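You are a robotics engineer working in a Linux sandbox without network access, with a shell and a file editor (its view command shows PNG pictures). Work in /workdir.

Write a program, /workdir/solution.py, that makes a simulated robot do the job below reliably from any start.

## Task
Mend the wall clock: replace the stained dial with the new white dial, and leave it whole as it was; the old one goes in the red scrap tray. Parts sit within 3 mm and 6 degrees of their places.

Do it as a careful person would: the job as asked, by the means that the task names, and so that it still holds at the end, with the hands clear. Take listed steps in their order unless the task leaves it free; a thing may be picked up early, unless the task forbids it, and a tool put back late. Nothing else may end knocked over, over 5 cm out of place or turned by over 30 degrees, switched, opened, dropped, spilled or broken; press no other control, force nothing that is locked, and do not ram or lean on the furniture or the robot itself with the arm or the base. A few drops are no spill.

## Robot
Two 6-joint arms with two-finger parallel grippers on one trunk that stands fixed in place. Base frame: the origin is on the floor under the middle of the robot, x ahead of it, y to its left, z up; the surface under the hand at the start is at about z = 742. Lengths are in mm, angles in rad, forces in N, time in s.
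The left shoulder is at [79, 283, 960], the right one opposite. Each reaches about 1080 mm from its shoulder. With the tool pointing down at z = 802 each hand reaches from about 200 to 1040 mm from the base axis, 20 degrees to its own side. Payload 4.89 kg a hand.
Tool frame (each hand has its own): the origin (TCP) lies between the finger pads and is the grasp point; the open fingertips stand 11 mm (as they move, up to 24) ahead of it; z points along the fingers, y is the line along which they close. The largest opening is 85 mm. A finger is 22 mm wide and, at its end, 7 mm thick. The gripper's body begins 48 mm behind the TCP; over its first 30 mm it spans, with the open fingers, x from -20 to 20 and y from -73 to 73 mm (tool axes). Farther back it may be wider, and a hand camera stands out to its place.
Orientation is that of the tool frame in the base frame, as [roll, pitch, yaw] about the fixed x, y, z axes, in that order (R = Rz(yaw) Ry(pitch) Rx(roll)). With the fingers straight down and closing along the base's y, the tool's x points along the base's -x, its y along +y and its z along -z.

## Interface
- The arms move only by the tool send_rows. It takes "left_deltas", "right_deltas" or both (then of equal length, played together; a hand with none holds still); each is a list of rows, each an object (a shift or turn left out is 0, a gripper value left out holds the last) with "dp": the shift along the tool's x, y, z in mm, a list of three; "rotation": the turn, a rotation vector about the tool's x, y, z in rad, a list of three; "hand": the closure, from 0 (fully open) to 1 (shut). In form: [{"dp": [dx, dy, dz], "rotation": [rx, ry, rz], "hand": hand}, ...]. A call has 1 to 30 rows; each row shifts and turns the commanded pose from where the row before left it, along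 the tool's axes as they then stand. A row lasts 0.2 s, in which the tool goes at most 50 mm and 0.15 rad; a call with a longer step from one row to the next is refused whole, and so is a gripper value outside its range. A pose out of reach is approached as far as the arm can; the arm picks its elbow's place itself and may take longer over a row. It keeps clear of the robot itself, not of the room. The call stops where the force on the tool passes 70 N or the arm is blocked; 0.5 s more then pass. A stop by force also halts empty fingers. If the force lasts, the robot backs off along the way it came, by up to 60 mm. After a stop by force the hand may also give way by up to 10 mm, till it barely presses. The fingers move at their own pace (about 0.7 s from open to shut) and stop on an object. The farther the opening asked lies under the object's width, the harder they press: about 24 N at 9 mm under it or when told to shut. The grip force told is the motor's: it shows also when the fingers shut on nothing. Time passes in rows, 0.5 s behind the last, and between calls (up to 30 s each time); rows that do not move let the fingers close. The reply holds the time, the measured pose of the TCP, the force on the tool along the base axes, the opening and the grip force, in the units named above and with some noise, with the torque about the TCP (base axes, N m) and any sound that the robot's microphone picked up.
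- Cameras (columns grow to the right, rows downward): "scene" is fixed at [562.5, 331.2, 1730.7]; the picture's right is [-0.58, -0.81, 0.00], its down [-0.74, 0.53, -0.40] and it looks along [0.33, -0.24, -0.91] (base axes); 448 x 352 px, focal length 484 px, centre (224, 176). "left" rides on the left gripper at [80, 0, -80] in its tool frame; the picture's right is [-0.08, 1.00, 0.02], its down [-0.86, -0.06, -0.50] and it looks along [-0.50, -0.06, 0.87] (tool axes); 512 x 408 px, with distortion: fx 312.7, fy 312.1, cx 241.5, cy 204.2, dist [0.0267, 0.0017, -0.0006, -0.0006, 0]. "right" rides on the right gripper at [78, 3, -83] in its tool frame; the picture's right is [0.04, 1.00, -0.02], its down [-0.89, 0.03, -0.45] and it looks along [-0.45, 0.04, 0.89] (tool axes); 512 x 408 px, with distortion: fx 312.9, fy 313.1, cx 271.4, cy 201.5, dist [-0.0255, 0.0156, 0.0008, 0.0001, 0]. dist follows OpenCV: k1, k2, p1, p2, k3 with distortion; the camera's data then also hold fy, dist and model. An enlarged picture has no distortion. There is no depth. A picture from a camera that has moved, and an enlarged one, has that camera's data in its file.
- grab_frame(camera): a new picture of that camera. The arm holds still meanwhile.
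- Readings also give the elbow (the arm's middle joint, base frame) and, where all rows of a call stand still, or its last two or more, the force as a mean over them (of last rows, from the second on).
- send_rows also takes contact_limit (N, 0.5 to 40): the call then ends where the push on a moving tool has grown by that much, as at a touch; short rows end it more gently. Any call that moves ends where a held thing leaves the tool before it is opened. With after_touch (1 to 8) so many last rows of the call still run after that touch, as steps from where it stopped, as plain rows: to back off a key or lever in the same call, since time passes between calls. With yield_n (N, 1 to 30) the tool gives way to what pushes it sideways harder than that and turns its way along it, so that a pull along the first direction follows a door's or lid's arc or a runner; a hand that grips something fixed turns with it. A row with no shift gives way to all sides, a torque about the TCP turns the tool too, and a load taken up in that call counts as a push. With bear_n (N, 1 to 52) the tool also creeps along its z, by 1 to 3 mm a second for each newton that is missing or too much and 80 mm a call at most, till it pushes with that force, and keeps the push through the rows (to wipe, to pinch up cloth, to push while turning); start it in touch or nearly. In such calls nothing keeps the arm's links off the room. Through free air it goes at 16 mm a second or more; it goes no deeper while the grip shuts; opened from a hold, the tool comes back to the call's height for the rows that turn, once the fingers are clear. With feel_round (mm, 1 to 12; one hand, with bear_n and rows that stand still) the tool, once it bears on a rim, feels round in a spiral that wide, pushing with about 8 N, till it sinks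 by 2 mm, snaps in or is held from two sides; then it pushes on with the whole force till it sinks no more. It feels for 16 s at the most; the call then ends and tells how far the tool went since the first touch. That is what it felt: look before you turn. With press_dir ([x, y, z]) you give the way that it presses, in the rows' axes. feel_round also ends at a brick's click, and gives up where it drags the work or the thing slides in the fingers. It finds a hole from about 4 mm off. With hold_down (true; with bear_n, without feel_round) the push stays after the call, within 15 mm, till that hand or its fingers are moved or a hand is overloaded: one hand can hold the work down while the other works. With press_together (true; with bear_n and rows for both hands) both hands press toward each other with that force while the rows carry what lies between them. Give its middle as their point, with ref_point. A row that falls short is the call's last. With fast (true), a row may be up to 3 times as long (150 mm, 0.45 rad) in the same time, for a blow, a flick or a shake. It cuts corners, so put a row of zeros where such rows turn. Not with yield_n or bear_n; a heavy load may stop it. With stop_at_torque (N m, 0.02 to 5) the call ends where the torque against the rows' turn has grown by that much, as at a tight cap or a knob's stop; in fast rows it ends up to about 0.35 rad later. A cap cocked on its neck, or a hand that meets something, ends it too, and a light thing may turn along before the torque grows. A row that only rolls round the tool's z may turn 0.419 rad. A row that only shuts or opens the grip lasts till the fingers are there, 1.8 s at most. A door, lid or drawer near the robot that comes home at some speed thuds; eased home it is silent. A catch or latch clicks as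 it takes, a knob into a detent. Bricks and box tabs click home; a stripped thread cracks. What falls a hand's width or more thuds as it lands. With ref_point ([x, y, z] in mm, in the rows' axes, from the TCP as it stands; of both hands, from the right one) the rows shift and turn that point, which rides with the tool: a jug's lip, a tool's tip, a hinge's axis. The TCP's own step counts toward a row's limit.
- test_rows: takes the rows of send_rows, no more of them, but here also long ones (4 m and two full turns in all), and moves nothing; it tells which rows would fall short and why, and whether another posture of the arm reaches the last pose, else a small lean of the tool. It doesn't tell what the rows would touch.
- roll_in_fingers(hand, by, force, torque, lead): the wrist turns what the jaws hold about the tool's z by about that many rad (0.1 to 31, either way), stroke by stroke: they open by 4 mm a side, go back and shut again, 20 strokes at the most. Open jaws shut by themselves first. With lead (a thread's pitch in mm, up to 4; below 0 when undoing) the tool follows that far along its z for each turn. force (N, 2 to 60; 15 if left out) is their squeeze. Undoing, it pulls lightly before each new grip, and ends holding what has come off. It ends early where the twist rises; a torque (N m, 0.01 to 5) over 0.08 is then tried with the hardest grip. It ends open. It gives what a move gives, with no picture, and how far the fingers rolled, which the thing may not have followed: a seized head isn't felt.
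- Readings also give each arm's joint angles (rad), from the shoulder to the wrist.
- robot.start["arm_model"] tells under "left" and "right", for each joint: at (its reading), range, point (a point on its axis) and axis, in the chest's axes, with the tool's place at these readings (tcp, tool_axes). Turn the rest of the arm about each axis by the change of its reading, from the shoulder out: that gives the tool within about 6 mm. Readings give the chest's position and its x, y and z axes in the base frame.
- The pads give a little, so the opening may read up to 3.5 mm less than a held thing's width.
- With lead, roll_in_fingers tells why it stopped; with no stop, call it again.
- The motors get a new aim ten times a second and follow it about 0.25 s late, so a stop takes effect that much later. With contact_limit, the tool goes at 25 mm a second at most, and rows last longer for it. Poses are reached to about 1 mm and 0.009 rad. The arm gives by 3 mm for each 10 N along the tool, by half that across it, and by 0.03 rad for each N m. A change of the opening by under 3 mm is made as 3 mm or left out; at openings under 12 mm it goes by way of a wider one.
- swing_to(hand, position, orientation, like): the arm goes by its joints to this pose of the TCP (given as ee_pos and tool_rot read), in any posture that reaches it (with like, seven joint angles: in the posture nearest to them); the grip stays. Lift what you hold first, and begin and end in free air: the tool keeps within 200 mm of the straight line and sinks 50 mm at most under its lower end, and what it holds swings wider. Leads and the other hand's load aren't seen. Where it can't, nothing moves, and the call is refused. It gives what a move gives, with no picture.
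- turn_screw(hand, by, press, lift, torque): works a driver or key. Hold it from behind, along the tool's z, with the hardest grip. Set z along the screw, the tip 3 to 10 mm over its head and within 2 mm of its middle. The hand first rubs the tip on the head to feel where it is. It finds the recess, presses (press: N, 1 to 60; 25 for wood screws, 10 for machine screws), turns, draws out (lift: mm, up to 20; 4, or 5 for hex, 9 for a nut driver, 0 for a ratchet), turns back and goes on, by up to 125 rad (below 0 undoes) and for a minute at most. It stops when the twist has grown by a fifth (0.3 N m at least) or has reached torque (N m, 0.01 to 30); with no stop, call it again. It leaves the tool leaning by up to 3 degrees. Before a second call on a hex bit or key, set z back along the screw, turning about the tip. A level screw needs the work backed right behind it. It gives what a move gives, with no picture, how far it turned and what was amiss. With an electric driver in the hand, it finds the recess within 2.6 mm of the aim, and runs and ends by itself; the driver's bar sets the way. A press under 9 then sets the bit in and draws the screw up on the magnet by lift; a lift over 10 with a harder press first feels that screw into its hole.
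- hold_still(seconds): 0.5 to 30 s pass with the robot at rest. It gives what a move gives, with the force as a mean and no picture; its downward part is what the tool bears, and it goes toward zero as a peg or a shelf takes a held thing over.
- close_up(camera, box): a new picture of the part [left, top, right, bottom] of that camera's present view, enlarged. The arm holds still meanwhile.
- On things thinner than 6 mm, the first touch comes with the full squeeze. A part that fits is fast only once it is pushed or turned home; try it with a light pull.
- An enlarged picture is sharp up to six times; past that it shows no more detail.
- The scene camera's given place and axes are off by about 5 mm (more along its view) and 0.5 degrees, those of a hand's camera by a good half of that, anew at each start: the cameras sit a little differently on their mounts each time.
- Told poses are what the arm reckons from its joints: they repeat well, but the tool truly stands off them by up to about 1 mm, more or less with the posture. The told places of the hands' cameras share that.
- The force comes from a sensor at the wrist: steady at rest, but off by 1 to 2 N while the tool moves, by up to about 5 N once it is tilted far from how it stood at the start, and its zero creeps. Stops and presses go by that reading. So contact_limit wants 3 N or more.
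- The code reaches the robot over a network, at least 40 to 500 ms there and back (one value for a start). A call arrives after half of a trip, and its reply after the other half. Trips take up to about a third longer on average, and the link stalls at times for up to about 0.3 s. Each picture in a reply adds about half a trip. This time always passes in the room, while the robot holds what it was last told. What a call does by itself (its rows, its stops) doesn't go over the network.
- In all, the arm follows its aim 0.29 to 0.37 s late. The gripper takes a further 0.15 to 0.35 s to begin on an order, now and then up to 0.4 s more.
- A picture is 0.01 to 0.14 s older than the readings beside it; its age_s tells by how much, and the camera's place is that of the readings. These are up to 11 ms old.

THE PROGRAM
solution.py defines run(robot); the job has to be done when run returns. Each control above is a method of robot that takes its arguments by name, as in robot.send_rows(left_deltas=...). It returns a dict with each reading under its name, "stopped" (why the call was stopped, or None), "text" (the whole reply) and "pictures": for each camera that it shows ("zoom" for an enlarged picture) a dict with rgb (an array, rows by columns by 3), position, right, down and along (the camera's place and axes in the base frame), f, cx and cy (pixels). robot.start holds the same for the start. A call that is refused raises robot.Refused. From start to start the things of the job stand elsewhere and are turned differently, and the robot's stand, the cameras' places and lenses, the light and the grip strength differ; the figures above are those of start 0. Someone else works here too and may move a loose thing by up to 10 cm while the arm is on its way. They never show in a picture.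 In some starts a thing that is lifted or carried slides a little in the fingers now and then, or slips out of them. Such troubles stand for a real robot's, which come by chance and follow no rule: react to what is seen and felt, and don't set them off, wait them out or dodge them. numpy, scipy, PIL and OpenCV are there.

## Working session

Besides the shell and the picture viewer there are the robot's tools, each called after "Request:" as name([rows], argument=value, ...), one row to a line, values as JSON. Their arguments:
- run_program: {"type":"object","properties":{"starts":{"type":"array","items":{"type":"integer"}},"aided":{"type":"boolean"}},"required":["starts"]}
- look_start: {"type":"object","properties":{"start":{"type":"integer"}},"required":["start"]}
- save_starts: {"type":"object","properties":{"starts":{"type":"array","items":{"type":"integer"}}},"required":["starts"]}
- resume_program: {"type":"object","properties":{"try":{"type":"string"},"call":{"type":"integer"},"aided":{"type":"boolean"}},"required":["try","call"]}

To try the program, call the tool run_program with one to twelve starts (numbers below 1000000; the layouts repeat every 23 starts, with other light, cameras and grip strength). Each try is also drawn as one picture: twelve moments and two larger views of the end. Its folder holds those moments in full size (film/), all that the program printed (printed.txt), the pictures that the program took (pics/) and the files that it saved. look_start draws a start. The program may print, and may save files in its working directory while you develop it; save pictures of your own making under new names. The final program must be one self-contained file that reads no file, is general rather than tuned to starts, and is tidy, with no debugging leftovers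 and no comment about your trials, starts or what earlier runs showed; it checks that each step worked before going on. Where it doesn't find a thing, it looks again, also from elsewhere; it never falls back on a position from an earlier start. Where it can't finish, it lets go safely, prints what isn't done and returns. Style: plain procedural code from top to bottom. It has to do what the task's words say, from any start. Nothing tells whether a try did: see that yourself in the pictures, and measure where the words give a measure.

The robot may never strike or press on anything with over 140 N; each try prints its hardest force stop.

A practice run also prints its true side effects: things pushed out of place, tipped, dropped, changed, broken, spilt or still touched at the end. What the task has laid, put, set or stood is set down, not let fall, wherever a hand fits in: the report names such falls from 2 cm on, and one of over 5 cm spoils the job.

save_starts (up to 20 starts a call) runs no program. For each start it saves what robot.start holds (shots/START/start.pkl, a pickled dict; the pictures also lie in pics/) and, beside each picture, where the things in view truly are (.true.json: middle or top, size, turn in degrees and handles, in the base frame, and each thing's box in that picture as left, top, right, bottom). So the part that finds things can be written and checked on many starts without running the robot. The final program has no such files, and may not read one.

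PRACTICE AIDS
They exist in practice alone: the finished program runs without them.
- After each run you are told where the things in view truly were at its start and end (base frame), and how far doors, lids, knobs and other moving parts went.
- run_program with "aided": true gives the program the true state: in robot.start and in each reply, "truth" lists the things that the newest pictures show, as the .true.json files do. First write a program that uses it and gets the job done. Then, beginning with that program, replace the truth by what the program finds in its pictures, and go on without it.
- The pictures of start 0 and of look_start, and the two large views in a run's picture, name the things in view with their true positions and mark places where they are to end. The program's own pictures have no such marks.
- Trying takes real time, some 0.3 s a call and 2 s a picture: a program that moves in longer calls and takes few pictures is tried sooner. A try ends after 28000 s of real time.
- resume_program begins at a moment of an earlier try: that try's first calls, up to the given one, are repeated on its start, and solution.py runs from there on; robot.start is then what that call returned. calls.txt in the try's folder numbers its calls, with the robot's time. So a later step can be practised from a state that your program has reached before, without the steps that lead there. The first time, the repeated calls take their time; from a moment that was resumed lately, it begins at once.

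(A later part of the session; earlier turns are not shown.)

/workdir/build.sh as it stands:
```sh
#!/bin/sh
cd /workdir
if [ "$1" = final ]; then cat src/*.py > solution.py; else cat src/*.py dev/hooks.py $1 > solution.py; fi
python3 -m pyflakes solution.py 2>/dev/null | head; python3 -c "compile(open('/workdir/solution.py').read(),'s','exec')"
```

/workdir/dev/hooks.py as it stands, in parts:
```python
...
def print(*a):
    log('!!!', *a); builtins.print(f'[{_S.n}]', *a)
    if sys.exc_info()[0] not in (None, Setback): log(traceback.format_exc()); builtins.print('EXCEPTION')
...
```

```bash
cd /workdir && cat src/60_find.py | sed -n 150,462p
```

```text
def red_footprint(w, view, points):
    """For points on the bench: 1 where the red tray may stand, -1 where it does not, 0 where that is hidden."""
    colours, seen = flatten(view, map_plane(w.bench))
    bare = colours[seen & on_bench(w) & (terrain(w) <= w.bench)] + 4
    limit = 0.82 * np.percentile(bare[:, 1] / bare[:, 0], 65) if len(bare) else 0
    red, other = True, False
    for height in (TRAY_FLOOR, TRAY_RIM):
        colours, seen = flatten(view, points + height * UP)
        colours = cv2.GaussianBlur(colours, (0, 0), 0.8) + 4
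        reddish = colours[..., 1] / colours[..., 0] < limit
        red, other = red & reddish & seen, other | (~reddish & seen)
    return red.astype(np.float32) - other


def spot_tray(w, view):
    """Find the tray as the largest red rectangle on the bench."""
    red = ndimage.binary_opening(ndimage.binary_fill_holes(red_footprint(w, view, map_plane(w.bench)) > 0), disc(8))
    labels, count = ndimage.label(red)
    if not count:
        return False
    cells = MAP_CELLS[labels == 1 + np.bincount(labels.ravel())[1:].argmax()]
    middle, size, degrees = cv2.minAreaRect(cells.astype(np.float32))
    if min(size) < 130 * w.scale or max(size) > 260 or len(cells) * CELL ** 2 < 0.9 * size[0] * size[1]:
        return False
    w.pose["tray"], w.tray_size = level((*middle, w.bench), np.radians(degrees)), np.array(size)
    return True


def track_tray(w, view):
    """Update the tray's pose from a picture that shows part of it. Returns whether it does."""
    steps = np.arange(-260, 261, 2.0)
    shifts = grid(steps, steps, [0]).reshape(len(steps), -1, 3)
    footprint = red_footprint(w, behind(w, view, "stained dial"), apply(w.pose["tray"], shifts))
    window, results = 2 * np.round(w.tray_size / 4 - 0.5) + 1, []
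    for turn in level((0, 0, 0), np.radians(np.arange(-45, 46, 2.5))):
        turned = sample(footprint, (apply(turn, shifts)[..., 1::-1] - steps[0]) / 2)
        red, other = (ndimage.uniform_filter(np.maximum(sign * turned, 0), window) for sign in (1, -1))
        merit = red - other - 1e-4 * np.linalg.norm(shifts, axis=2) - 0.02 * abs(yaw_of(turn))
        best = np.unravel_index(merit.argmax(), merit.shape)
        results.append((merit[best], red[best] > max(0.08, 4 * other[best]), turn @ frame(shifts[best])))
    _, sure, change = max(results, key=lambda result: result[0])
    if sure:
        w.pose["tray"] = w.pose["tray"] @ change
    return sure


def is_white(w, view, pose):
    """Whether the dial at this pose has the white face."""
    face = np.arange(12, 30, 2)[:, None, None] * heading(np.arange(0, 6.28, 0.2)) + 3 * UP
    colours, seen = flatten(view, apply(pose, face * w.scale))
    return seen.any() and np.median(colours[seen][:, 2] / (colours[seen][:, 0] + 1)) > 0.68


def confirmed(w, views, name, pose, mark, spread):
    """A pose that a search came up with, turned as the numerals or the blade show; or None if this is not that part."""
    if name in DIALS:
        view = max(views, key=lambda each: in_sight(w, each, pose, DIAL.edges))
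        pose, match = read_noon(w, view, pose)
        sure = mark > POOR_MARK and match > FAIR_MATCH and is_white(w, view, pose) == (name == "white dial")
        return refine(w, views, DIAL, pose, spread) if sure else None
    if name in POINTERS:
        pose, blade_mark = read_blade(w, views, SHAPES[name], pose)
        return pose if min(mark, blade_mark) > FAIR_MARK else None
    return pose @ level((0, 0, 0), yaw_of(inverse(pose) @ w.pose[name])) if mark > FAIR_MARK else None


def spot_white_dial(w, camera):
    """Find the white dial: enlarge the palest round patches in a camera's picture till one shows its face."""
    colours, seen = flatten(w.last_view[camera], map_plane(w.bench + 6))
    pale, seen = np.log(colours[..., 2] + 10) * seen, seen.astype(np.float32)
    inner, around = (cv2.filter2D(np.dstack([pale, seen]), -1, kernel / kernel.sum()) for kernel in
                     (disc(52), disc(96) & ~np.pad(disc(76), 5)))
    merit = inner[..., 0] / (inner[..., 1] + 1e-3) - around[..., 0] / (around[..., 1] + 1e-3)
    merit *= (inner[..., 1] > 0.7) & (around[..., 1] > 0.3)
    merit[np.linalg.norm(MAP_CELLS - place_of(w.pose["case"])[:2], axis=2) < 150] = 0
    for _ in range(3):
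        spot = level((*MAP_CELLS.reshape(-1, 2)[merit.argmax()], w.bench))
        merit[np.linalg.norm(MAP_CELLS - place_of(spot)[:2], axis=2) < 80] = 0
        view = look_closely(w, camera, apply(spot, grid((-75, 75), (-75, 75), [0])))
        pose, mark = search(w, [view], DIAL, scatter(spot, 24, 2), 2, [3, 3, 5, 0, 0, 0])
        pose = confirmed(w, [view], "white dial", pose, mark, FLAT)
        if pose is not None:
            w.pose["white dial"] = level((*pose[:2, 3], w.bench), yaw_of(pose))
            return True
    return False


def corners_of(w, name, pose, margin):
    """The corners of a box round a part."""
    middles, radii, heights = bulk_of(w, name, np.eye(4))
    half = radii[0] + margin
    return apply(pose, grid((-half, (middles[:, 0] + radii).max()), (-half, half), (0, heights[0])))


def mark_needed(w, name, pose):
    """How well a loose part's edges have to match: a dial has its numerals too, and a hub looks much like the cap."""
    if name == "cap":
        return CLEAR_MARK if near_post(w, place_of(pose)) else FAIR_MARK if tilt_of(pose) > 0.7 else GOOD_MARK
    return POOR_MARK if name in DIALS else GOOD_MARK


def find_lying(w, hand, view, name):
    """Update the pose of a loose part that is still about where it was. Returns whether it is."""
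    shape, spread = SHAPES[name], FLAT[:5] + [0.1 * (name in POINTERS)]
    seeds = scatter(w.pose[name], 12, 2, (-0.2, 0, 0.2) if name in POINTERS else (0,))
    pose, mark = search(w, [view], shape, seeds, 2, spread, level(place_of(w.pose[name])))
    if name in SMALL and mark > POOR_MARK:
        view = look_closely(w, hand, corners_of(w, name, pose, 8))
        pose, mark = search(w, [view], shape, pose[None], 1, np.multiply(spread, 0.4), level(place_of(pose)))
    pose = confirmed(w, [view], name, pose, mark, FLAT)
    if pose is None or mark < mark_needed(w, name, pose):
        return False
    w.pose[name] = pose
    return True


def middle_of(w, name, pose):
    return place_of(pose @ frame(BULK[name][0][3] / 2 * w.scale * UP))


def brass_points(w, views, name, spot, reach):
    """The points near a spot at which all views show a lump of brass, as of a small part; and how clearly they do."""
    steps = np.arange(-reach - 21, reach + 22, 1.5)
    points = grid(w.bench + np.arange(4, 82, 2), spot[1] + steps, spot[0] + steps)[:, ::-1]
    merit = np.inf
    for view in views:
        colours, seen = flatten(view, points.reshape(-1, len(steps), 3))
        _, green, blue = np.moveaxis(cv2.GaussianBlur(colours, (0, 0), 0.7), 2, 0)
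        yellow = ndimage.grey_opening(ndimage.grey_closing((green - blue) / (green + 6), 7), 5)
        patches = ndimage.white_tophat(np.maximum(yellow, np.percentile(yellow, 80)), 21)
        patches = cv2.GaussianBlur(patches * seen, (0, 0), 3)
        bands = [np.minimum(np.roll(patches, shift, (0, 1)), np.roll(patches, -shift, (0, 1)))
                 for shift in np.round(13 * heading(np.arange(8) * np.pi / 8)[:, :2]).astype(int)]
        merit = np.minimum(merit, (patches - np.max(bands, axis=0)).ravel())
    points, merit = points[merit > 0.07], merit[merit > 0.07]
    good = np.linalg.norm((points - spot)[:, :2], axis=1) < reach
    good &= points[:, 2] < terrain(w, [name], points[:, :2], 10) + 16
    good &= ~taken(w, name, frame(points - middle_of(w, name, np.eye(4))))
    for other in set(SMALL) - {name, *w.stack}:
        good &= np.linalg.norm((points - middle_of(w, other, w.pose[other]))[:, :2], axis=1) > 14
    return points[good], merit[good]


def tumbled_poses(w, views, name, spot, reach, count):
    """Random poses of a small part, any way up, whose middles lie where the views show brass."""
    points, merit = brass_points(w, views, name, spot, reach)
    weights = np.r_[merit, 0.01] ** 12
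    middles = w.dice.choice(np.vstack([points, spot]), count, p=weights / weights.sum())
    middles += w.dice.uniform(-0.8, 0.8, (count, 3))
    turns = w.dice.normal(size=(count, 4))
    turns[::8, :2] = 0
    return frame(middles, Rotation.from_quat(turns).as_rotvec()) @ frame(-middle_of(w, name, np.eye(4)))


def leaning_poses(w, name, spot, reach, count):
    """Random poses in which a dial or the bezel may have come to rest near a spot."""
    slant = w.dice.normal(0, 0.2, (count, 3)) * [1, 1, 0] * (w.dice.random((count, 1)) < 0.9)
    offsets = reach * np.sqrt(w.dice.random((count, 1))) * heading(w.dice.uniform(0, 2 * np.pi, count))
    poses = frame(spot + offsets, slant)
    hull, heights = apply(poses, hull_of(w, name)), terrain(w, [name, "clutter"], margin=w.dice.choice([-3, 1]))
    return raised(poses, (map_value(heights, hull) - hull[..., 2]).max(1))


def look_from_two_sides(w, hand, name, spot, reach):
    """Two enlarged pictures of where a part may lie."""
    region = spot + (reach + np.abs(hull_of(w, name)).max()) * heading(np.arange(0, 6.28, 0.5))
    yaw = bearing(w.shoulder[hand] - spot) + w.dice.uniform(-0.5, 0.5)
    views = []
    for turn in sorted((-0.9, 0.9), key=lambda each: abs(wrap(yaw + each - yaw_of(w.aim[hand])))):
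        go_and_see(w, hand, spot, 130 + 0.4 * np.ptp(region[:, 0]), yaw + turn, -0.2 * (name in SMALL and reach < 50))
        views.append(look_closely(w, hand, region))
    return views


def near_post(w, points):
    return np.linalg.norm((points - place_of(w.pose["case"]))[..., :2], axis=-1) < 14


def taken(w, name, poses):
    """Which of a part's poses put it where similar parts are known to be."""
    middles = middle_of(w, name, poses)
    if name in SMALL:
        return near_post(w, middles) & (middles[..., 2] < middle_of(w, name, seat_of(w, name))[2] - 3)
    other = DIALS[name == DIALS[0]]
    return (name in DIALS) & (np.linalg.norm(middles - middle_of(w, other, w.pose[other]), axis=-1) < 8)


def hunt(w, views, name, spot, reach):
    """The best-fitting pose and its mark for a part that may lie anyhow near a spot, or be back on its seat."""
    seeds, spacing = [scatter(seat_of(w, name), 0, 1, np.arange(0, 6.28, 0.1))], 1.2 if name == "cap" else 2.5
    for _ in range(4 + reach // 8):
        if name in SMALL:
            poses = tumbled_poses(w, views, name, spot, reach, 20000)
        else:
            poses = leaning_poses(w, name, spot, reach, 20000)
        poses = poses[~taken(w, name, poses)]
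        seeds.append(poses[np.argsort(-marks_of(w, views, SHAPES[name], poses, 0.6 * spacing))[:400]])
    spread = [1, 1, 1, 0.15, 0.15, 0.15 * (name in POINTERS)] if name in SMALL else FREE[:5] + [0]
    return search(w, views, SHAPES[name], np.vstack(seeds), spacing, spread, tries=int(40 / spacing))


def likely_spots(w, hand, name, spot, reach):
    """The places near a spot that deserve a closer look for a part, the likeliest first."""
    views = look_from_two_sides(w, hand, name, spot, reach)
    if name not in SMALL:
        pose, mark = hunt(w, views, name, spot, reach)
        return [place_of(pose)] if mark > POOR_MARK else []
    points, merit = brass_points(w, views, name, spot, reach)
    spots = []
    for point in points[np.argsort(-merit)]:
        if all(np.linalg.norm((point - other)[:2]) > 16 for other in spots):
            spots.append(point)
    return sorted(spots, key=lambda point: near_post(w, point))


def find_again(w, hand, name):
    """Find a part that was moved or has fallen, ever farther from where it was. Returns whether that worked."""
    last = place_of(w.pose[name])
    regions = [(last, 50)] * (name not in SMALL) + [(last, 130)]
    regions += [(last + 180 * way, 130) for way in heading(np.arange(6) * np.pi / 3)]
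    for middle, reach in regions:
        middle[2] = min(terrain(w, [name], middle[:2]), w.bench + 35)
        off_bench = inside_border(w.front, middle) < -60 or inside_border(w.wall, middle) < 40
        if off_bench or np.linalg.norm((middle - w.shoulder[hand])[:2]) > 1050:
            continue
        for spot in likely_spots(w, hand, name, middle, reach):
            views = look_from_two_sides(w, hand, name, spot, 14)
            pose, mark = hunt(w, views, name, spot, 14)
            pose = confirmed(w, views, name, pose, mark, FREE)
            if pose is None or taken(w, name, pose) or mark < mark_needed(w, name, pose):
                continue
            w.pose[name] = pose
            if apart(pose, w.pose["case"]) < 4 and pose[2, 3] < w.bench + (31 if name == "bezel" else 62) * w.scale:
                w.stack.append(name)
            elif whereabouts(w, name) == "bench":
                w.pose[name] = level((*pose[:2, 3], w.bench), yaw_of(pose))
            return True
    return False


def locate(w, hand, name):
    """Find a thing: from where the hand is, then from other places."""
    view = look(w, hand)
    if name not in ("tray", "case", *w.stack):
        if find_lying(w, hand, view, name) or find_again(w, hand, name):
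            return
        raise Setback(f"the {name} was not found")
    for distance, turn in ((280, 0), (260, -1.5), (260, 1.5), (380, 0), (200, 0)):
        if name == "tray" and track_tray(w, view):
            return
        if name != "tray" and track_clock(w, [view]):
            read_pointers(w, view)
            return
        view = go_and_see(w, hand, place_of(w.pose[name]), distance, w.ahead + np.pi + turn)
    raise Setback(f"the {name} was not found")


def measure_grip(w, view):
    """Update how the held part sits in the fingers. Returns whether the picture shows that."""
    name, pose = w.held, view.tool @ inverse(w.grip)
    w.pose[name] = pose
    pivot = view.tool @ frame((0, 0, 19), (0, np.arctan2(w.grip[2, 0], w.grip[2, 2]), 0))
    if name in SMALL:
        turns = np.arange(-0.3, 0.31, 0.1) if name in POINTERS else [0]
        slips = grid(np.arange(-9, 9.1, 1.5), [0], np.arange(-6, 6.1, 2), [0], np.arange(-0.6, 0.61, 0.15), turns)
        spacing, spread = 1.5, [1.5, 0.4, 1.5, 0.01, 0.1, 0.1 * (name in POINTERS)]
    else:
        slips = grid(np.arange(-12, 13, 4), [0], (-4, 0, 4),
                     (-0.08, 0, 0.08), np.arange(-0.6, 0.61, 0.075), (-0.06, 0, 0.06))
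        spacing, spread = 3, [2, 1, 2, 0.04, 0.05, 0.04]
    seeds = pivot @ frame(slips[:, :3], slips[:, 3:]) @ inverse(pivot) @ pose
    as_before = search(w, [view], SHAPES[name], pose[None], spacing / 2, np.multiply(spread, 0.5), pivot)
    slid = search(w, [view], SHAPES[name], seeds, spacing, spread, pivot, tries=10)
    # A large ring that has tipped in the fingers looks much like the clock's rims behind it.
    doubt = 0.02 + 0.4 * tilt_of(inverse(as_before[0]) @ slid[0]) * (name not in SMALL)
    for result in (slid, as_before) if slid[1] > as_before[1] + doubt else (as_before, slid):
        found = confirmed(w, [view], name, *result, FREE)
        if found is not None:
            w.pose[name], w.grip = found, inverse(found) @ view.tool
            return True
    return False


def take_stock(w):
    """Find the clock, the white dial and the tray, and map the bench."""
    w.bench, w.scale = BENCH_ABOUT, 1.0
    seat_all(w, np.eye(4))
    first = {hand: make_view(w, hand, w.robot.start["pictures"][hand]) for hand in HANDS}
    if not any(spot_clock(w, look(w, camera)) for camera in ("scene", *HANDS)):
        face(w, 800 * heading(bearing(sum(place_of(view.tool) for view in first.values()))))
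        raise Setback("the clock was not found")
    face(w, place_of(w.pose["case"]))
    for hand in HANDS:
        align_to_fingers(w, hand, [first[hand], look(w, hand)])
    w.main = min(HANDS, key=lambda hand: np.linalg.norm(place_of(w.pose["case"]) - w.shoulder[hand]))
    map_bench(w, [look(w, "scene"), *first.values(), *(w.last_view[hand] for hand in HANDS)])
    survey_clock(w)
    rest(w, w.main)
    align_scene_camera(w, look(w, "scene"))
    views = [w.last_view["scene"], *first.values(), *(look(w, hand) for hand in HANDS)]
    for name in ("tray", "white dial"):
        for camera, aside in (("scene", 0), ("left", 280), ("right", -280), ("left", 0), ("right", -450)):
            if camera in HANDS:
                beside = level(place_of(w.pose["case"]), bearing(w.front[0])) @ frame((40, aside, 0))
                go_and_see(w, camera, place_of(beside), 420, yaw_of(beside) + np.pi)
            if spot_tray(w, w.last_view[camera]) if name == "tray" else spot_white_dial(w, camera):
                break
        else:
            raise Setback(f"the {name} was not found")
    map_bench(w, views)
    w.stock_taken = True
```

```bash
cd /workdir && cmp solution.py tmp/solution_v052.py && cmp solution.py runs/053_start172/solution.py && echo "final unchanged"; python3 - <<'E'
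from PIL import Image, ImageDraw
names=[250,262,265,274,281,289,296,304,307,315,324,333]
W=Image.new('RGB',(4*320,3*260))
for i,n in enumerate(names):
    im=Image.open(f'runs/053_start172/pics/{n}_zoom.png').convert('RGB'); im.thumbnail((320,260))
    ImageDraw.Draw(im).text((4,4),str(n),fill=(255,0,0))
    W.paste(im,(320*(i%4),260*(i//4)))
W.save('tmp/m172.png')
E
ls runs/052_start180/pics | grep png | tr '\n' ' '
```

```text
final unchanged
000_left.png 000_right.png 000_scene.png 001_scene.png 005_left.png 006_right.png 007_scene.png 009_right.png 012_right.png 015_right.png 017_right.png 020_scene.png 021_left.png 022_right.png 023_zoom.png 024_zoom.png 025_zoom.png 028_right.png 052_right.png 059_right.png 063_right.png 093_right.png 094_zoom.png 101_right.png 102_zoom.png 106_right.png 114_right.png 119_right.png 120_zoom.png 122_right.png 123_zoom.png 125_right.png 127_zoom.png 129_right.png 130_zoom.png 133_right.png 139_right.png 143_right.png 144_zoom.png 151_right.png 152_zoom.png 154_right.png 161_right.png 165_right.png 166_zoom.png 172_right.png 173_zoom.png 176_right.png 184_right.png 190_right.png 193_right.png 199_right.png 202_right.png 203_zoom.png 206_right.png 214_right.png 216_right.png 217_zoom.png 224_right.png 225_zoom.png 234_right.png 235_zoom.png 246_right.png 247_zoom.png 258_right.png 259_zoom.png 265_right.png 266_zoom.png 268_right.png 269_zoom.png 280_right.png 281_zoom.png 291_right.png 292_zoom.png 301_right.png 302_zoom.png 312_right.png 313_zoom.png 319_right.png 320_zoom.png 323_right.png 324_zoom.png 332_right.png 333_zoom.png 335_right.png 336_zoom.png 338_right.png 339_zoom.png 342_right.png 343_zoom.png 345_right.png 346_zoom.png 354_right.png 355_zoom.png 366_right.png 367_zoom.png 369_right.png 370_zoom.png 380_right.png 381_zoom.png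 389_right.png 390_zoom.png 392_right.png 393_zoom.png 404_right.png 405_zoom.png 413_right.png 414_zoom.png 421_right.png 422_zoom.png 429_right.png 430_zoom.png 442_right.png 452_right.png 460_right.png 481_right.png 482_right.png 484_right.png 485_right.png 486_right.png 
```

View /workdir/tmp/m172.png

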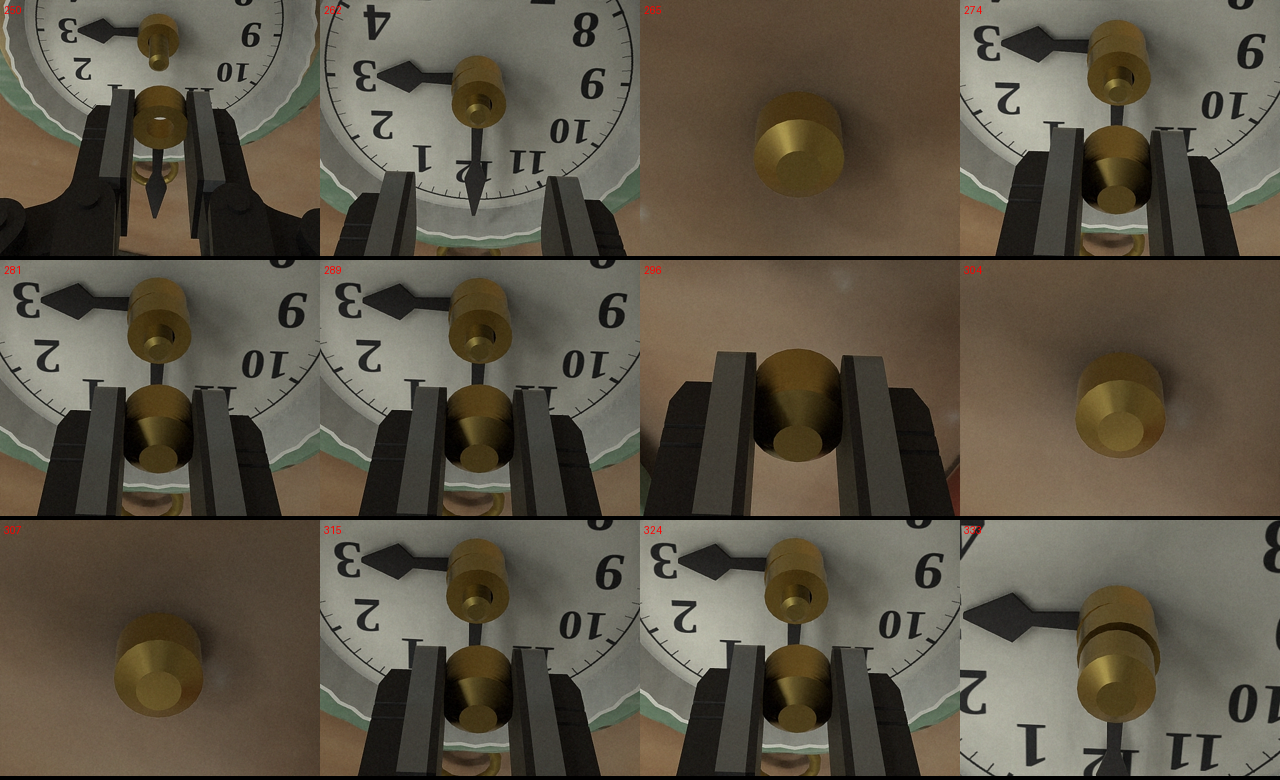

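```bash
cd /workdir
cat > solution.py <<'E'
import numpy as np
np.set_printoptions(precision=2,suppress=True)
def run(robot):
    r=robot.start
    for h in ('left','right'):
        print(h, r[h+'_ee_pos'], r[h+'_tool_rot'], 'F', r[h+'_force'], 'gap', r[h+'_finger_gap'])
    print(r['stopped'])
    T={}
    for c in ('left','right','scene'):
        T.update({t['name']:t for t in robot.grab_frame(camera=c)['truth']})
    for k in ('clock case','white dial','hour hand','minute hand','brass hand cap'):
        if k in T: print({a:b for a,b in T[k].items() if a not in('box','handles','size')})
E
awk '{printf "%s:%s:%s ", $1,$2,substr($4,1,2)} END{print ""}' runs/052_start180/calls.txt | cut -c2000-4200
```

```text
2.5:se 168:312.6:gr 169:313.2:cl 170:316.0:se 171:316.1:gr 172:318.0:se 173:319.8:se 174:325.1:se 175:327.4:se 176:328.9:se 177:331.5:se 178:331.6:gr 179:336.1:se 180:336.2:gr 181:336.6:cl 182:338.7:se 183:340.9:se 184:342.4:se 185:344.6:se 186:346.1:se 187:348.7:se 188:348.8:gr 189:349.0:cl 190:350.8:se 191:352.8:se 192:354.8:se 193:356.5:se 194:357.9:se 195:360.7:se 196:361.9:se 197:362.0:gr 198:362.2:cl 199:364.1:se 200:365.8:se 201:367.0:se 202:368.1:se 203:370.1:se 204:371.8:se 205:373.6:se 206:376.3:se 207:377.5:se 208:377.6:gr 209:377.8:cl 210:379.6:se 211:381.4:se 212:382.5:se 213:383.7:se 214:385.5:se 215:387.3:se 216:388.8:se 217:391.5:se 218:394.5:se 219:394.6:gr 220:394.8:cl 221:396.4:se 222:399.4:se 223:401.4:se 224:403.1:se 225:405.7:se 226:405.8:gr 227:406.1:cl 228:408.4:se 229:408.5:gr 230:408.8:cl 231:410.9:se 232:412.1:se 233:413.2:se 234:414.4:se 235:416.5:se 236:418.3:se 237:420.4:se 238:422.0:se 239:424.5:se 240:424.7:gr 241:424.8:cl 242:426.7:se 243:428.7:se 244:429.8:se 245:431.8:se 246:433.5:se 247:435.2:se 248:438.0:se 249:439.2:se 250:439.3:gr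 251:439.5:cl 252:441.3:se 253:443.1:se 254:444.2:se 255:446.2:se 256:447.9:se 257:449.6:se 258:452.4:se 259:453.5:se 260:453.7:gr 261:453.8:cl 262:455.7:se 263:457.5:se 264:458.6:se 265:460.6:se 266:462.2:se 267:463.9:se 268:466.7:se 269:469.7:se 270:469.8:gr 271:470.0:cl 272:471.6:se 273:474.6:se 274:476.8:se 275:478.6:se 276:481.1:se 277:481.2:gr 278:481.5:cl 279:483.7:se 280:483.9:gr 281:484.2:cl 282:486.3:se 283:488.5:se 284:490.0:se 285:492.2:se 286:493.6:se 287:495.6:se 288:498.6:se 289:498.7:gr 290:498.9:cl 291:502.8:se 292:502.9:gr 293:503.1:cl 294:505.7:se 295:505.8:gr 296:506.0:cl 297:510.2:se 298:510.4:gr 299:510.5:cl 300:517.8:se 301:517.9:gr 302:518.2:cl 303:520.3:se 304:521.5:se 305:523.6:se 306:525.2:se 307:527.3:se 308:528.9:se 309:531.4:se 310:531.6:gr 311:531.7:cl 312:533.8:se 313:535.7:se 314:536.8:se 315:538.8:se 316:545.6:se 317:547.1:se 318:549.4:se 319:550.9:se 320:553.5:se 321:553.6:gr 322:553.9:cl 323:558.0:se 324:558.1:gr 325:558.5:cl 326:560.6:se 327:561.8:se 328:562.9:se 329:565.1:se 330:566.6:se 331:568.8:se 332:570.4:se 333:572.9:se 334:573.0:gr 335:573.2:cl 336:575.3:
```

Request:
resume_program(try="053_start172", call=238, aided=true)

```text
start 172: the program ran to its end; ended at 459 s after 3 calls; force stops 0; side effects: ck cap is still touched; picture: runs/054_start172/film.png
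truly, at the start (base frame, mm): clock case middle [820.0, 248.0, 779.0], turned -75.0 degrees; white dial middle [752.0, -31.0, 755.0], turned 128.0 degrees; hour hand middle [809.0, 232.0, 787.0], turned -165.0 degrees; minute hand middle [828.0, 250.0, 797.0], turned -75.0 degrees; brass hand cap middle [806.0, 245.0, 810.0], turned -75.0 degrees; cream bezel middle [806.0, 245.0, 789.0], turned -75.0 degrees; stained dial middle [810.0, 246.0, 787.0], turned -75.0 degrees; scrap top [775.0, 489.0, 751.0], turned -99.0 degrees; green paint sample middle [678.0, -217.0, 769.0], turned -69.0 degrees; red scrap tray middle [775.0, 489.0, 760.0], turned -99.0 degrees; blue paint sample middle [638.0, -334.0, 769.0], turned -66.0 degrees
truly, at the end (base frame, mm): clock case middle [819.0, 249.0, 779.0], turned -75.0 degrees; white dial middle [810.0, 247.0, 787.0], turned -74.0 degrees; hour hand middle [809.0, 232.0, 787.0], turned -165.0 degrees; minute hand middle [827.0, 252.0, 797.0], turned -74.0 degrees; brass hand cap middle [805.0, 246.0, 815.0], turned -74.0 degrees; cream bezel middle [660.0, 104.0, 763.0], turned -75.0 degrees; stained dial middle [781.0, 500.0, 759.0], turned -49.0 degrees; red scrap tray middle [775.0, 489.0, 760.0], turned -99.0 degrees; leaflet middle [1115.0, 293.0, 880.0], turned -91.0 degrees; green paint sample middle [678.0, -217.0, 769.0], turned -69.0 degrees
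left [806.3, 246.2, 833.1] [-3.138, 0.0, -2.873] F [-0.3, -0.9, -0.3] gap 16.0
right [359.9, -153.4, 1063.0] [-3.141, -0.003, 3.087] F [1.0, 0.3, -0.3] gap 62.4
stopped in row 14 (left hand): the force on the tool changed by as much as was asked; the commanded pose now lies on the row's line, as far along as the tool got
{'name': 'clock case', 'centre': [819.0, 249.0, 779.0], 'yaw': -75.0, 'tilt': 0, 'foot_top_z': [747.0, 810.0]}
{'name': 'white dial', 'centre': [810.0, 247.0, 787.0], 'yaw': -74.0, 'tilt': 0, 'foot_top_z': [779.0, 795.0]}
{'name': 'hour hand', 'centre': [809.0, 232.0, 787.0], 'yaw': -165.0, 'tilt': 0, 'foot_top_z': [782.0, 792.0]}
{'name': 'minute hand', 'centre': [827.0, 252.0, 797.0], 'yaw': -74.0, 'tilt': 0, 'foot_top_z': [792.0, 802.0]}
{'name': 'brass hand cap', 'centre': [805.0, 246.0, 815.0], 'yaw': -74.0, 'tilt': 0, 'foot_top_z': [807.0, 822.0]}
```

Request:
resume_program(try="052_start180", call=247, aided=true)

```text
start 180: the program ran to its end; ended at 436 s after 3 calls; force stops 0; side effects: ck hour is still touched; picture: runs/055_start180/film.png
truly, at the start (base frame, mm): clock case middle [775.0, -415.0, 772.0], turned -127.0 degrees; white dial middle [485.0, -578.0, 746.0], turned -31.0 degrees; hour hand middle [754.0, -417.0, 781.0], turned 143.0 degrees; minute hand middle [782.0, -420.0, 791.0], turned -127.0 degrees; brass hand cap middle [763.0, -406.0, 805.0], turned -127.0 degrees; cream bezel middle [763.0, -406.0, 783.0], turned -127.0 degrees; stained dial middle [767.0, -408.0, 781.0], turned -127.0 degrees; scrap top [895.0, -211.0, 742.0], turned -105.0 degrees
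truly, at the end (base frame, mm): clock case middle [776.0, -415.0, 772.0], turned -127.0 degrees; white dial middle [768.0, -409.0, 781.0], turned -126.0 degrees; hour hand middle [755.0, -417.0, 808.0], turned 143.0 degrees; minute hand middle [656.0, -547.0, 743.0], turned -126.0 degrees; brass hand cap middle [768.0, -581.0, 746.0], turned -127.0 degrees; cream bezel middle [685.0, -185.0, 755.0], turned -127.0 degrees; stained dial middle [901.0, -205.0, 750.0], turned -146.0 degrees; scrap top [895.0, -211.0, 742.0], turned -105.0 degrees; red scrap tray middle [895.0, -211.0, 750.0], turned -105.0 degrees; leaflet middle [964.0, -602.0, 870.0], turned -124.0 degrees
left [317.5, 113.6, 1061.1] [3.142, 0.004, 2.997] F [-0.4, -0.6, -0.2] gap 61.9
right [762.7, -406.5, 825.9] [3.14, -0.016, 0.944] F [0.5, -0.7, -0.4] gap 19.2
stopped in row 5 (right hand): the force on the tool changed by as much as was asked; the commanded pose now lies on the row's line, as far along as the tool got
{'name': 'clock case', 'centre': [776.0, -415.0, 772.0], 'yaw': -127.0, 'tilt': 0, 'foot_top_z': [738.0, 805.0]}
{'name': 'white dial', 'centre': [768.0, -409.0, 781.0], 'yaw': -126.0, 'tilt': 0, 'foot_top_z': [772.0, 789.0]}
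{'name': 'hour hand', 'centre': [755.0, -417.0, 808.0], 'yaw': 143.0, 'tilt': 0, 'foot_top_z': [802.0, 813.0]}
{'name': 'minute hand', 'centre': [656.0, -547.0, 743.0], 'yaw': -126.0, 'tilt': 0, 'foot_top_z': [738.0, 749.0]}
{'name': 'brass hand cap', 'centre': [768.0, -581.0, 746.0], 'yaw': -127.0, 'tilt': 0, 'foot_top_z': [738.0, 754.0]}
```

```bash
cd /workdir && python3 - <<'E'
from PIL import Image, ImageDraw
names=[217,225,235,247,259,269,281,292,302,320,355,367]
W=Image.new('RGB',(4*320,3*260))
for i,n in enumerate(names):
    im=Image.open(f'runs/052_start180/pics/{n}_zoom.png').convert('RGB'); im.thumbnail((320,260))
    ImageDraw.Draw(im).text((4,4),str(n),fill=(255,0,0))
    W.paste(im,(320*(i%4),260*(i//4)))
W.save('tmp/m180.png')
E
cat src/50_motion.py | sed -n 1,110p
```

```text
# ---------------------------------------------------------------- moving the arms

TOOL_LENGTH, WRIST_LINK, WRIST_OFFSET = 242.0, 100.0, 134.0
LONGEST_SPAN, WIDEST_ROLL = 813.0, 2.95
SIDE = {"left": 1, "right": -1}
OTHER = {"left": "right", "right": "left"}
FINGERS_DOWN = frame(turn=(np.pi, 0, 0))


def posture(w, hand, tools):
    """For tool poses: how far the arm stretches, the last joint's angle, and where the forearm ends."""
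    x, z = tools[..., :3, 0], tools[..., :3, 2]
    wrist = place_of(tools) - TOOL_LENGTH * z - w.shoulder[hand]
    offset = SIDE[hand] * WRIST_OFFSET
    distance = np.hypot(wrist[..., 0], wrist[..., 1])
    pan = np.arctan2(wrist[..., 1], wrist[..., 0]) + np.arcsin(np.clip(offset / distance, -1, 1))
    across = heading(pan + np.pi / 2)
    link = unit(np.cross(z, across))
    forearm_end = wrist - WRIST_LINK * link + offset * across
    roll = np.arctan2((np.cross(x, link) * z).sum(-1), -(link * x).sum(-1))
    return np.linalg.norm(forearm_end, axis=-1), roll, forearm_end + w.shoulder[hand]


def gripper_points(gap):
    """Points on the outside of the fingers, the gripper's body and its camera, in the tool frame."""
    half, tip = gap / 2, tip_length(gap)
    points = np.vstack([grid((-11, 0, 11), (half, half + 7), (tip,)), grid((-8, 8), (half + 13,), (tip - 5,)),
                        grid((-19, 19), (half + 4, half + 30), (tip - 44,)),
                        grid((-20, 20), (0, 30, 60 + gap / 7), (-50,)),
                        grid((-42, 42), (-30, 30), (-80,)), grid((62, 84, 106), (-24, 0, 24), (-68,))])
    return np.vstack([points, points * [1, -1, 1]])


def gripper_boxes(gap):
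    """Boxes (low corner, high corner) round the gripper, its camera and the wrist, on the tool's +y side."""
    half, tip = gap / 2, tip_length(gap)
    sizes = ((11, half, half + 7, tip - 5, tip), (11, half, half + 14, tip - 24, tip - 5),
             (11, half, half + 14, tip - 40, tip - 24),
             (19, 0, half + 30, -44, tip - 40), (20, 0, 60 + gap / 7, -78, -44),
             (51, 0, 22, -190, -78), (40, 0, 40, -190, -78), (22, 0, 51, -190, -78), (58, 0, 58, -300, -190))
    return np.array([((-x, inner, back), (x, outer, front)) for x, inner, outer, back, front in sizes]
                    + [((40, 0, -120), (106, 24, -68))], np.float32)


def room_between(tools, gap, others, other_gap):
    """The least distance between the two grippers, by pose of the one and by pose of the other."""
    rooms = np.full((len(tools), len(others)), np.inf)
    between = inverse(tools)[:, None] @ others
    for poses, moved, fixed in ((between, other_gap, gap), (inverse(between), gap, other_gap)):
        points = np.vstack([grid(np.linspace(x0, x1, 3), np.unique([-y1, -y0, y0, y1]), [front])
                            for (x0, y0, _), (x1, y1, front) in gripper_boxes(moved)])
        x, y, z = np.moveaxis(apply(poses.astype(np.float32), points.astype(np.float32)), 3, 0)
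        folded = np.stack([x, np.abs(y), z])
        for low, high in gripper_boxes(fixed)[..., None, None, None]:
            rooms = np.minimum(rooms, np.sqrt(((folded - np.clip(folded, low, high)) ** 2).sum(0).min(2)))
    return rooms


def wall_room(w, hand, tools):
    """For tool poses: how much room the gripper, the wrist and the forearm leave to the wall."""
    wrist, forearm_end = place_of(tools @ frame((0, 0, -TOOL_LENGTH))), posture(w, hand, tools)[2]
    return np.min([inside_border(w.wall, middle) - radius
                   for middle, radius in ((place_of(tools), 120), (wrist, 65), (forearm_end, 65))], axis=0)


def strain(w, hand, tools, gap=None, heights=None):
    """A cost for each tool pose: infinite where it is out of reach, too near the wall or into the terrain."""
    (span, roll, _), room = posture(w, hand, tools), wall_room(w, hand, tools)
    costs = (np.maximum(0, span - 775) / 25 + np.maximum(0, span - 804) + np.maximum(0, 40 - room) / 20
             + np.abs(roll) / 8 + np.maximum(0, np.abs(roll) - 2.5) * 4)
    good = (span < LONGEST_SPAN) & (span > 330) & (np.abs(roll) < WIDEST_ROLL) & (room > 0)
    if heights is not None:
        points = apply(tools[good], gripper_points(gap))
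        good[good] = (points[..., 2] > map_value(heights, points) - 1).all(-1)
    return np.where(good, costs, np.inf)


def send(w, hand, rows, **limits):
    """Play rows. Returns why they were stopped, if they were."""
    w.now = w.robot.send_rows(**{hand + "_deltas": rows}, **limits)
    listen(w, w.now)
    if w.now["stopped"]:
        w.aim[hand] = tool_pose(w, hand)
    return w.now["stopped"]


def follow(w, hand, poses, step, gap=None, **limits):
    """Take the tool through poses at `step` mm a row. Returns why it stopped short, if it did."""
    poses = np.array([w.aim[hand], *poses])
    legs = inverse(poses[:-1]) @ poses[1:]
    shifts, turns = place_of(legs), turn_of(legs)
    durations = np.maximum(np.linalg.norm(shifts, axis=1) / step, np.linalg.norm(turns, axis=1) / 0.12)
    lengths = np.r_[0, np.cumsum(durations + 1e-9)]
    progress = np.interp(np.linspace(0, lengths[-1], int(np.ceil(lengths[-1])) + 1), lengths, np.arange(len(poses)))
    leg = np.minimum(progress.astype(int), len(legs) - 1)
    path = poses[leg] @ frame((progress - leg)[:, None] * shifts[leg], (progress - leg)[:, None] * turns[leg])
    rows = [{"dp": place_of(row).tolist(), "rotation": turn_of(row).tolist()} for row in inverse(path[:-1]) @ path[1:]]
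    if gap is not None:
        rows[0]["hand"] = 1 - gap / 85
        rows += [{}] * (5 - len(rows))
    for first in range(0, len(rows), 29):
        if send(w, hand, rows[first:first + 29] + [{}], **limits):
            return w.now["stopped"]
    w.aim[hand] = poses[-1]
    if np.linalg.norm(place_of(poses[-1]) - w.now[hand + "_ee_pos"]) > 15 + np.linalg.norm(w.now[hand + "_force"]):
        w.aim[hand] = tool_pose(w, hand)
        return "the arm fell short"
    return None
```

View /workdir/tmp/m180.png

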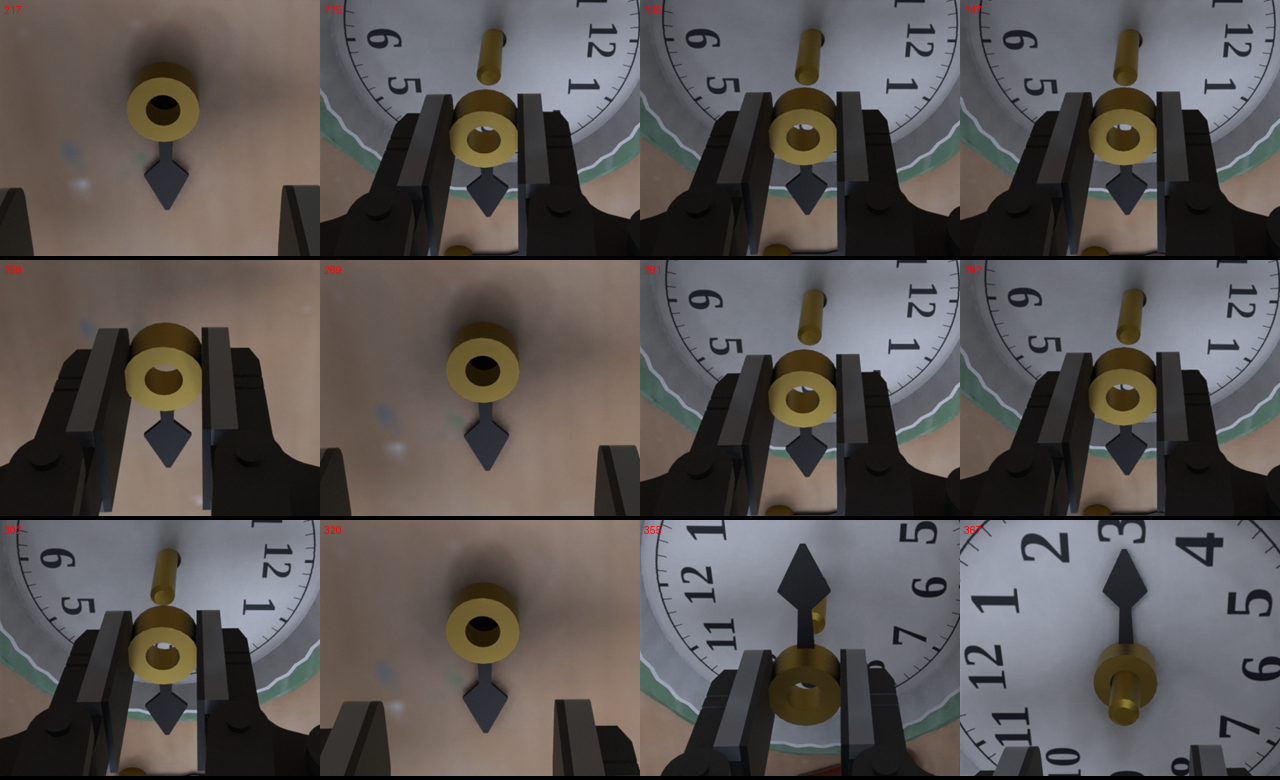

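```bash
cd /workdir
cat > solution.py <<'E'
import numpy as np
from scipy.spatial.transform import Rotation as Ro
np.set_printoptions(precision=2,suppress=True)
def run(robot):
    r=robot.start
    h=min(('left','right'),key=lambda h:r[h+'_finger_gap'])
    R=Ro.from_euler('xyz',r[h+'_tool_rot']).as_matrix()
    def st(r): print(r['time'], r[h+'_ee_pos'], 'F', r[h+'_force'],'T',r[h+'_torque'], 'gap', r[h+'_finger_gap'], r['stopped'])
    def show():
        T={t['name']:t for t in robot.grab_frame(camera=h)['truth']}
        print([(k,T[k]['centre'],T[k]['yaw'],T[k]['tilt']) for k in ('clock case','hour hand','brass hand cap') if k in T])
    st(r)
    r=robot.send_rows(**{h+'_deltas':[{}]*12},bear_n=5,press_dir=(-R[2]).tolist(),hold_down=True); st(r)
    r=robot.send_rows(**{h+'_deltas':[{}]*10},bear_n=8,press_dir=(-R[2]).tolist(),feel_round=2); st(r)
    print([l for l in r['text'].split('\n') if not l.startswith(('left','right','chest','time'))])
    show()
    r=robot.send_rows(**{h+'_deltas':[{}]*4}); st(r)
E
```

```text
(no output)
```

Request:
resume_program(try="052_start180", call=247, aided=true)

```text
start 180: the program ran to its end; ended at 458 s after 4 calls; force stops 0; side effects: ck dial is still touched; ck hour is still touched; picture: runs/056_start180/film.png
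truly, at the start (base frame, mm): clock case middle [775.0, -415.0, 772.0], turned -127.0 degrees; white dial middle [485.0, -578.0, 746.0], turned -31.0 degrees; hour hand middle [754.0, -417.0, 781.0], turned 143.0 degrees; minute hand middle [782.0, -420.0, 791.0], turned -127.0 degrees; brass hand cap middle [763.0, -406.0, 805.0], turned -127.0 degrees; cream bezel middle [763.0, -406.0, 783.0], turned -127.0 degrees; stained dial middle [767.0, -408.0, 781.0], turned -127.0 degrees; scrap top [895.0, -211.0, 742.0], turned -105.0 degrees
truly, at the end (base frame, mm): clock case middle [773.0, -413.0, 772.0], turned -126.0 degrees; white dial middle [765.0, -407.0, 781.0], turned -126.0 degrees; hour hand middle [752.0, -415.0, 781.0], turned 143.0 degrees; minute hand middle [656.0, -547.0, 743.0], turned -126.0 degrees; brass hand cap middle [768.0, -581.0, 746.0], turned -127.0 degrees; cream bezel middle [685.0, -185.0, 755.0], turned -127.0 degrees; stained dial middle [901.0, -205.0, 750.0], turned -146.0 degrees; scrap top [895.0, -211.0, 742.0], turned -105.0 degrees; red scrap tray middle [895.0, -211.0, 750.0], turned -105.0 degrees; leaflet middle [964.0, -602.0, 870.0], turned -124.0 degrees
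435.2 [762.7, -406.5, 825.9] F [0.5, -0.7, -0.4] T [0.07, 0.09, 0.01] gap 19.2 stopped in row 5 (right hand): the force on the tool changed by as much as was asked; the commanded pose now lies on the row's line, as far along as the tool got
438.4 [762.8, -406.4, 813.5] F [-0.4, -0.8, -0.2] T [0.06, 0.0, 0.01] gap 19.2 None
456.5 [759.5, -403.4, 798.5] F [2.2, -2.4, 6.6] T [-0.07, -0.04, 0.05] gap 19.2 None
['the right tool went since the first touch: [-3.3, 3.1, -0.1]']
[('clock case', [773.0, -413.0, 772.0], -126.0, 0), ('hour hand', [752.0, -415.0, 781.0], 143.0, 0), ('brass hand cap', [768.0, -581.0, 746.0], -127.0, 0)]
458.3 [759.5, -403.4, 798.5] F [1.9, -2.5, 6.3] T [-0.09, -0.09, 0.05] gap 19.2 None
```

Request:
resume_program(try="053_start172", call=238, aided=true)

```text
start 172: the program ran to its end; ended at 469 s after 4 calls; force stops 0; side effects: ck cap is still touched; picture: runs/057_start172/film.png
truly, at the start (base frame, mm): clock case middle [820.0, 248.0, 779.0], turned -75.0 degrees; white dial middle [752.0, -31.0, 755.0], turned 128.0 degrees; hour hand middle [809.0, 232.0, 787.0], turned -165.0 degrees; minute hand middle [828.0, 250.0, 797.0], turned -75.0 degrees; brass hand cap middle [806.0, 245.0, 810.0], turned -75.0 degrees; cream bezel middle [806.0, 245.0, 789.0], turned -75.0 degrees; stained dial middle [810.0, 246.0, 787.0], turned -75.0 degrees; scrap top [775.0, 489.0, 751.0], turned -99.0 degrees; green paint sample middle [678.0, -217.0, 769.0], turned -69.0 degrees; red scrap tray middle [775.0, 489.0, 760.0], turned -99.0 degrees; blue paint sample middle [638.0, -334.0, 769.0], turned -66.0 degrees
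truly, at the end (base frame, mm): clock case middle [817.0, 249.0, 779.0], turned -75.0 degrees; white dial middle [808.0, 247.0, 787.0], turned -74.0 degrees; hour hand middle [807.0, 232.0, 787.0], turned -165.0 degrees; minute hand middle [825.0, 252.0, 797.0], turned -74.0 degrees; brass hand cap middle [804.0, 245.0, 811.0], turned -74.0 degrees; cream bezel middle [660.0, 104.0, 763.0], turned -75.0 degrees; stained dial middle [781.0, 500.0, 759.0], turned -49.0 degrees; red scrap tray middle [775.0, 489.0, 760.0], turned -99.0 degrees; leaflet middle [1115.0, 293.0, 880.0], turned -91.0 degrees; green paint sample middle [678.0, -217.0, 769.0], turned -69.0 degrees
457.9 [806.3, 246.2, 833.1] F [-0.3, -0.9, -0.3] T [0.11, -0.02, -0.01] gap 16.0 stopped in row 14 (left hand): the force on the tool changed by as much as was asked; the commanded pose now lies on the row's line, as far along as the tool got
461.2 [806.5, 246.0, 829.9] F [-1.6, -0.6, 4.8] T [0.09, -0.01, 0.01] gap 16.0 None
467.4 [804.2, 245.6, 829.8] F [-0.1, 0.5, 0.8] T [-0.1, 0.02, 0.0] gap 16.0 stopped in row 10 (left hand): it sank and bears again, or is held from two sides; the commanded pose is now the measured one
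['the left tool went since the first touch: [-2.0, -0.3, 0.1]', 'stopped in row 10 (left hand): it sank and bears again, or is held from two sides; the commanded pose is now the measured one']
[('clock case', [817.0, 249.0, 779.0], -75.0, 0), ('hour hand', [807.0, 232.0, 787.0], -165.0, 0), ('brass hand cap', [804.0, 245.0, 811.0], -74.0, 1)]
469.2 [804.4, 245.7, 829.8] F [-0.9, 0.6, 0.4] T [-0.1, -0.02, 0.01] gap 16.0 None
```

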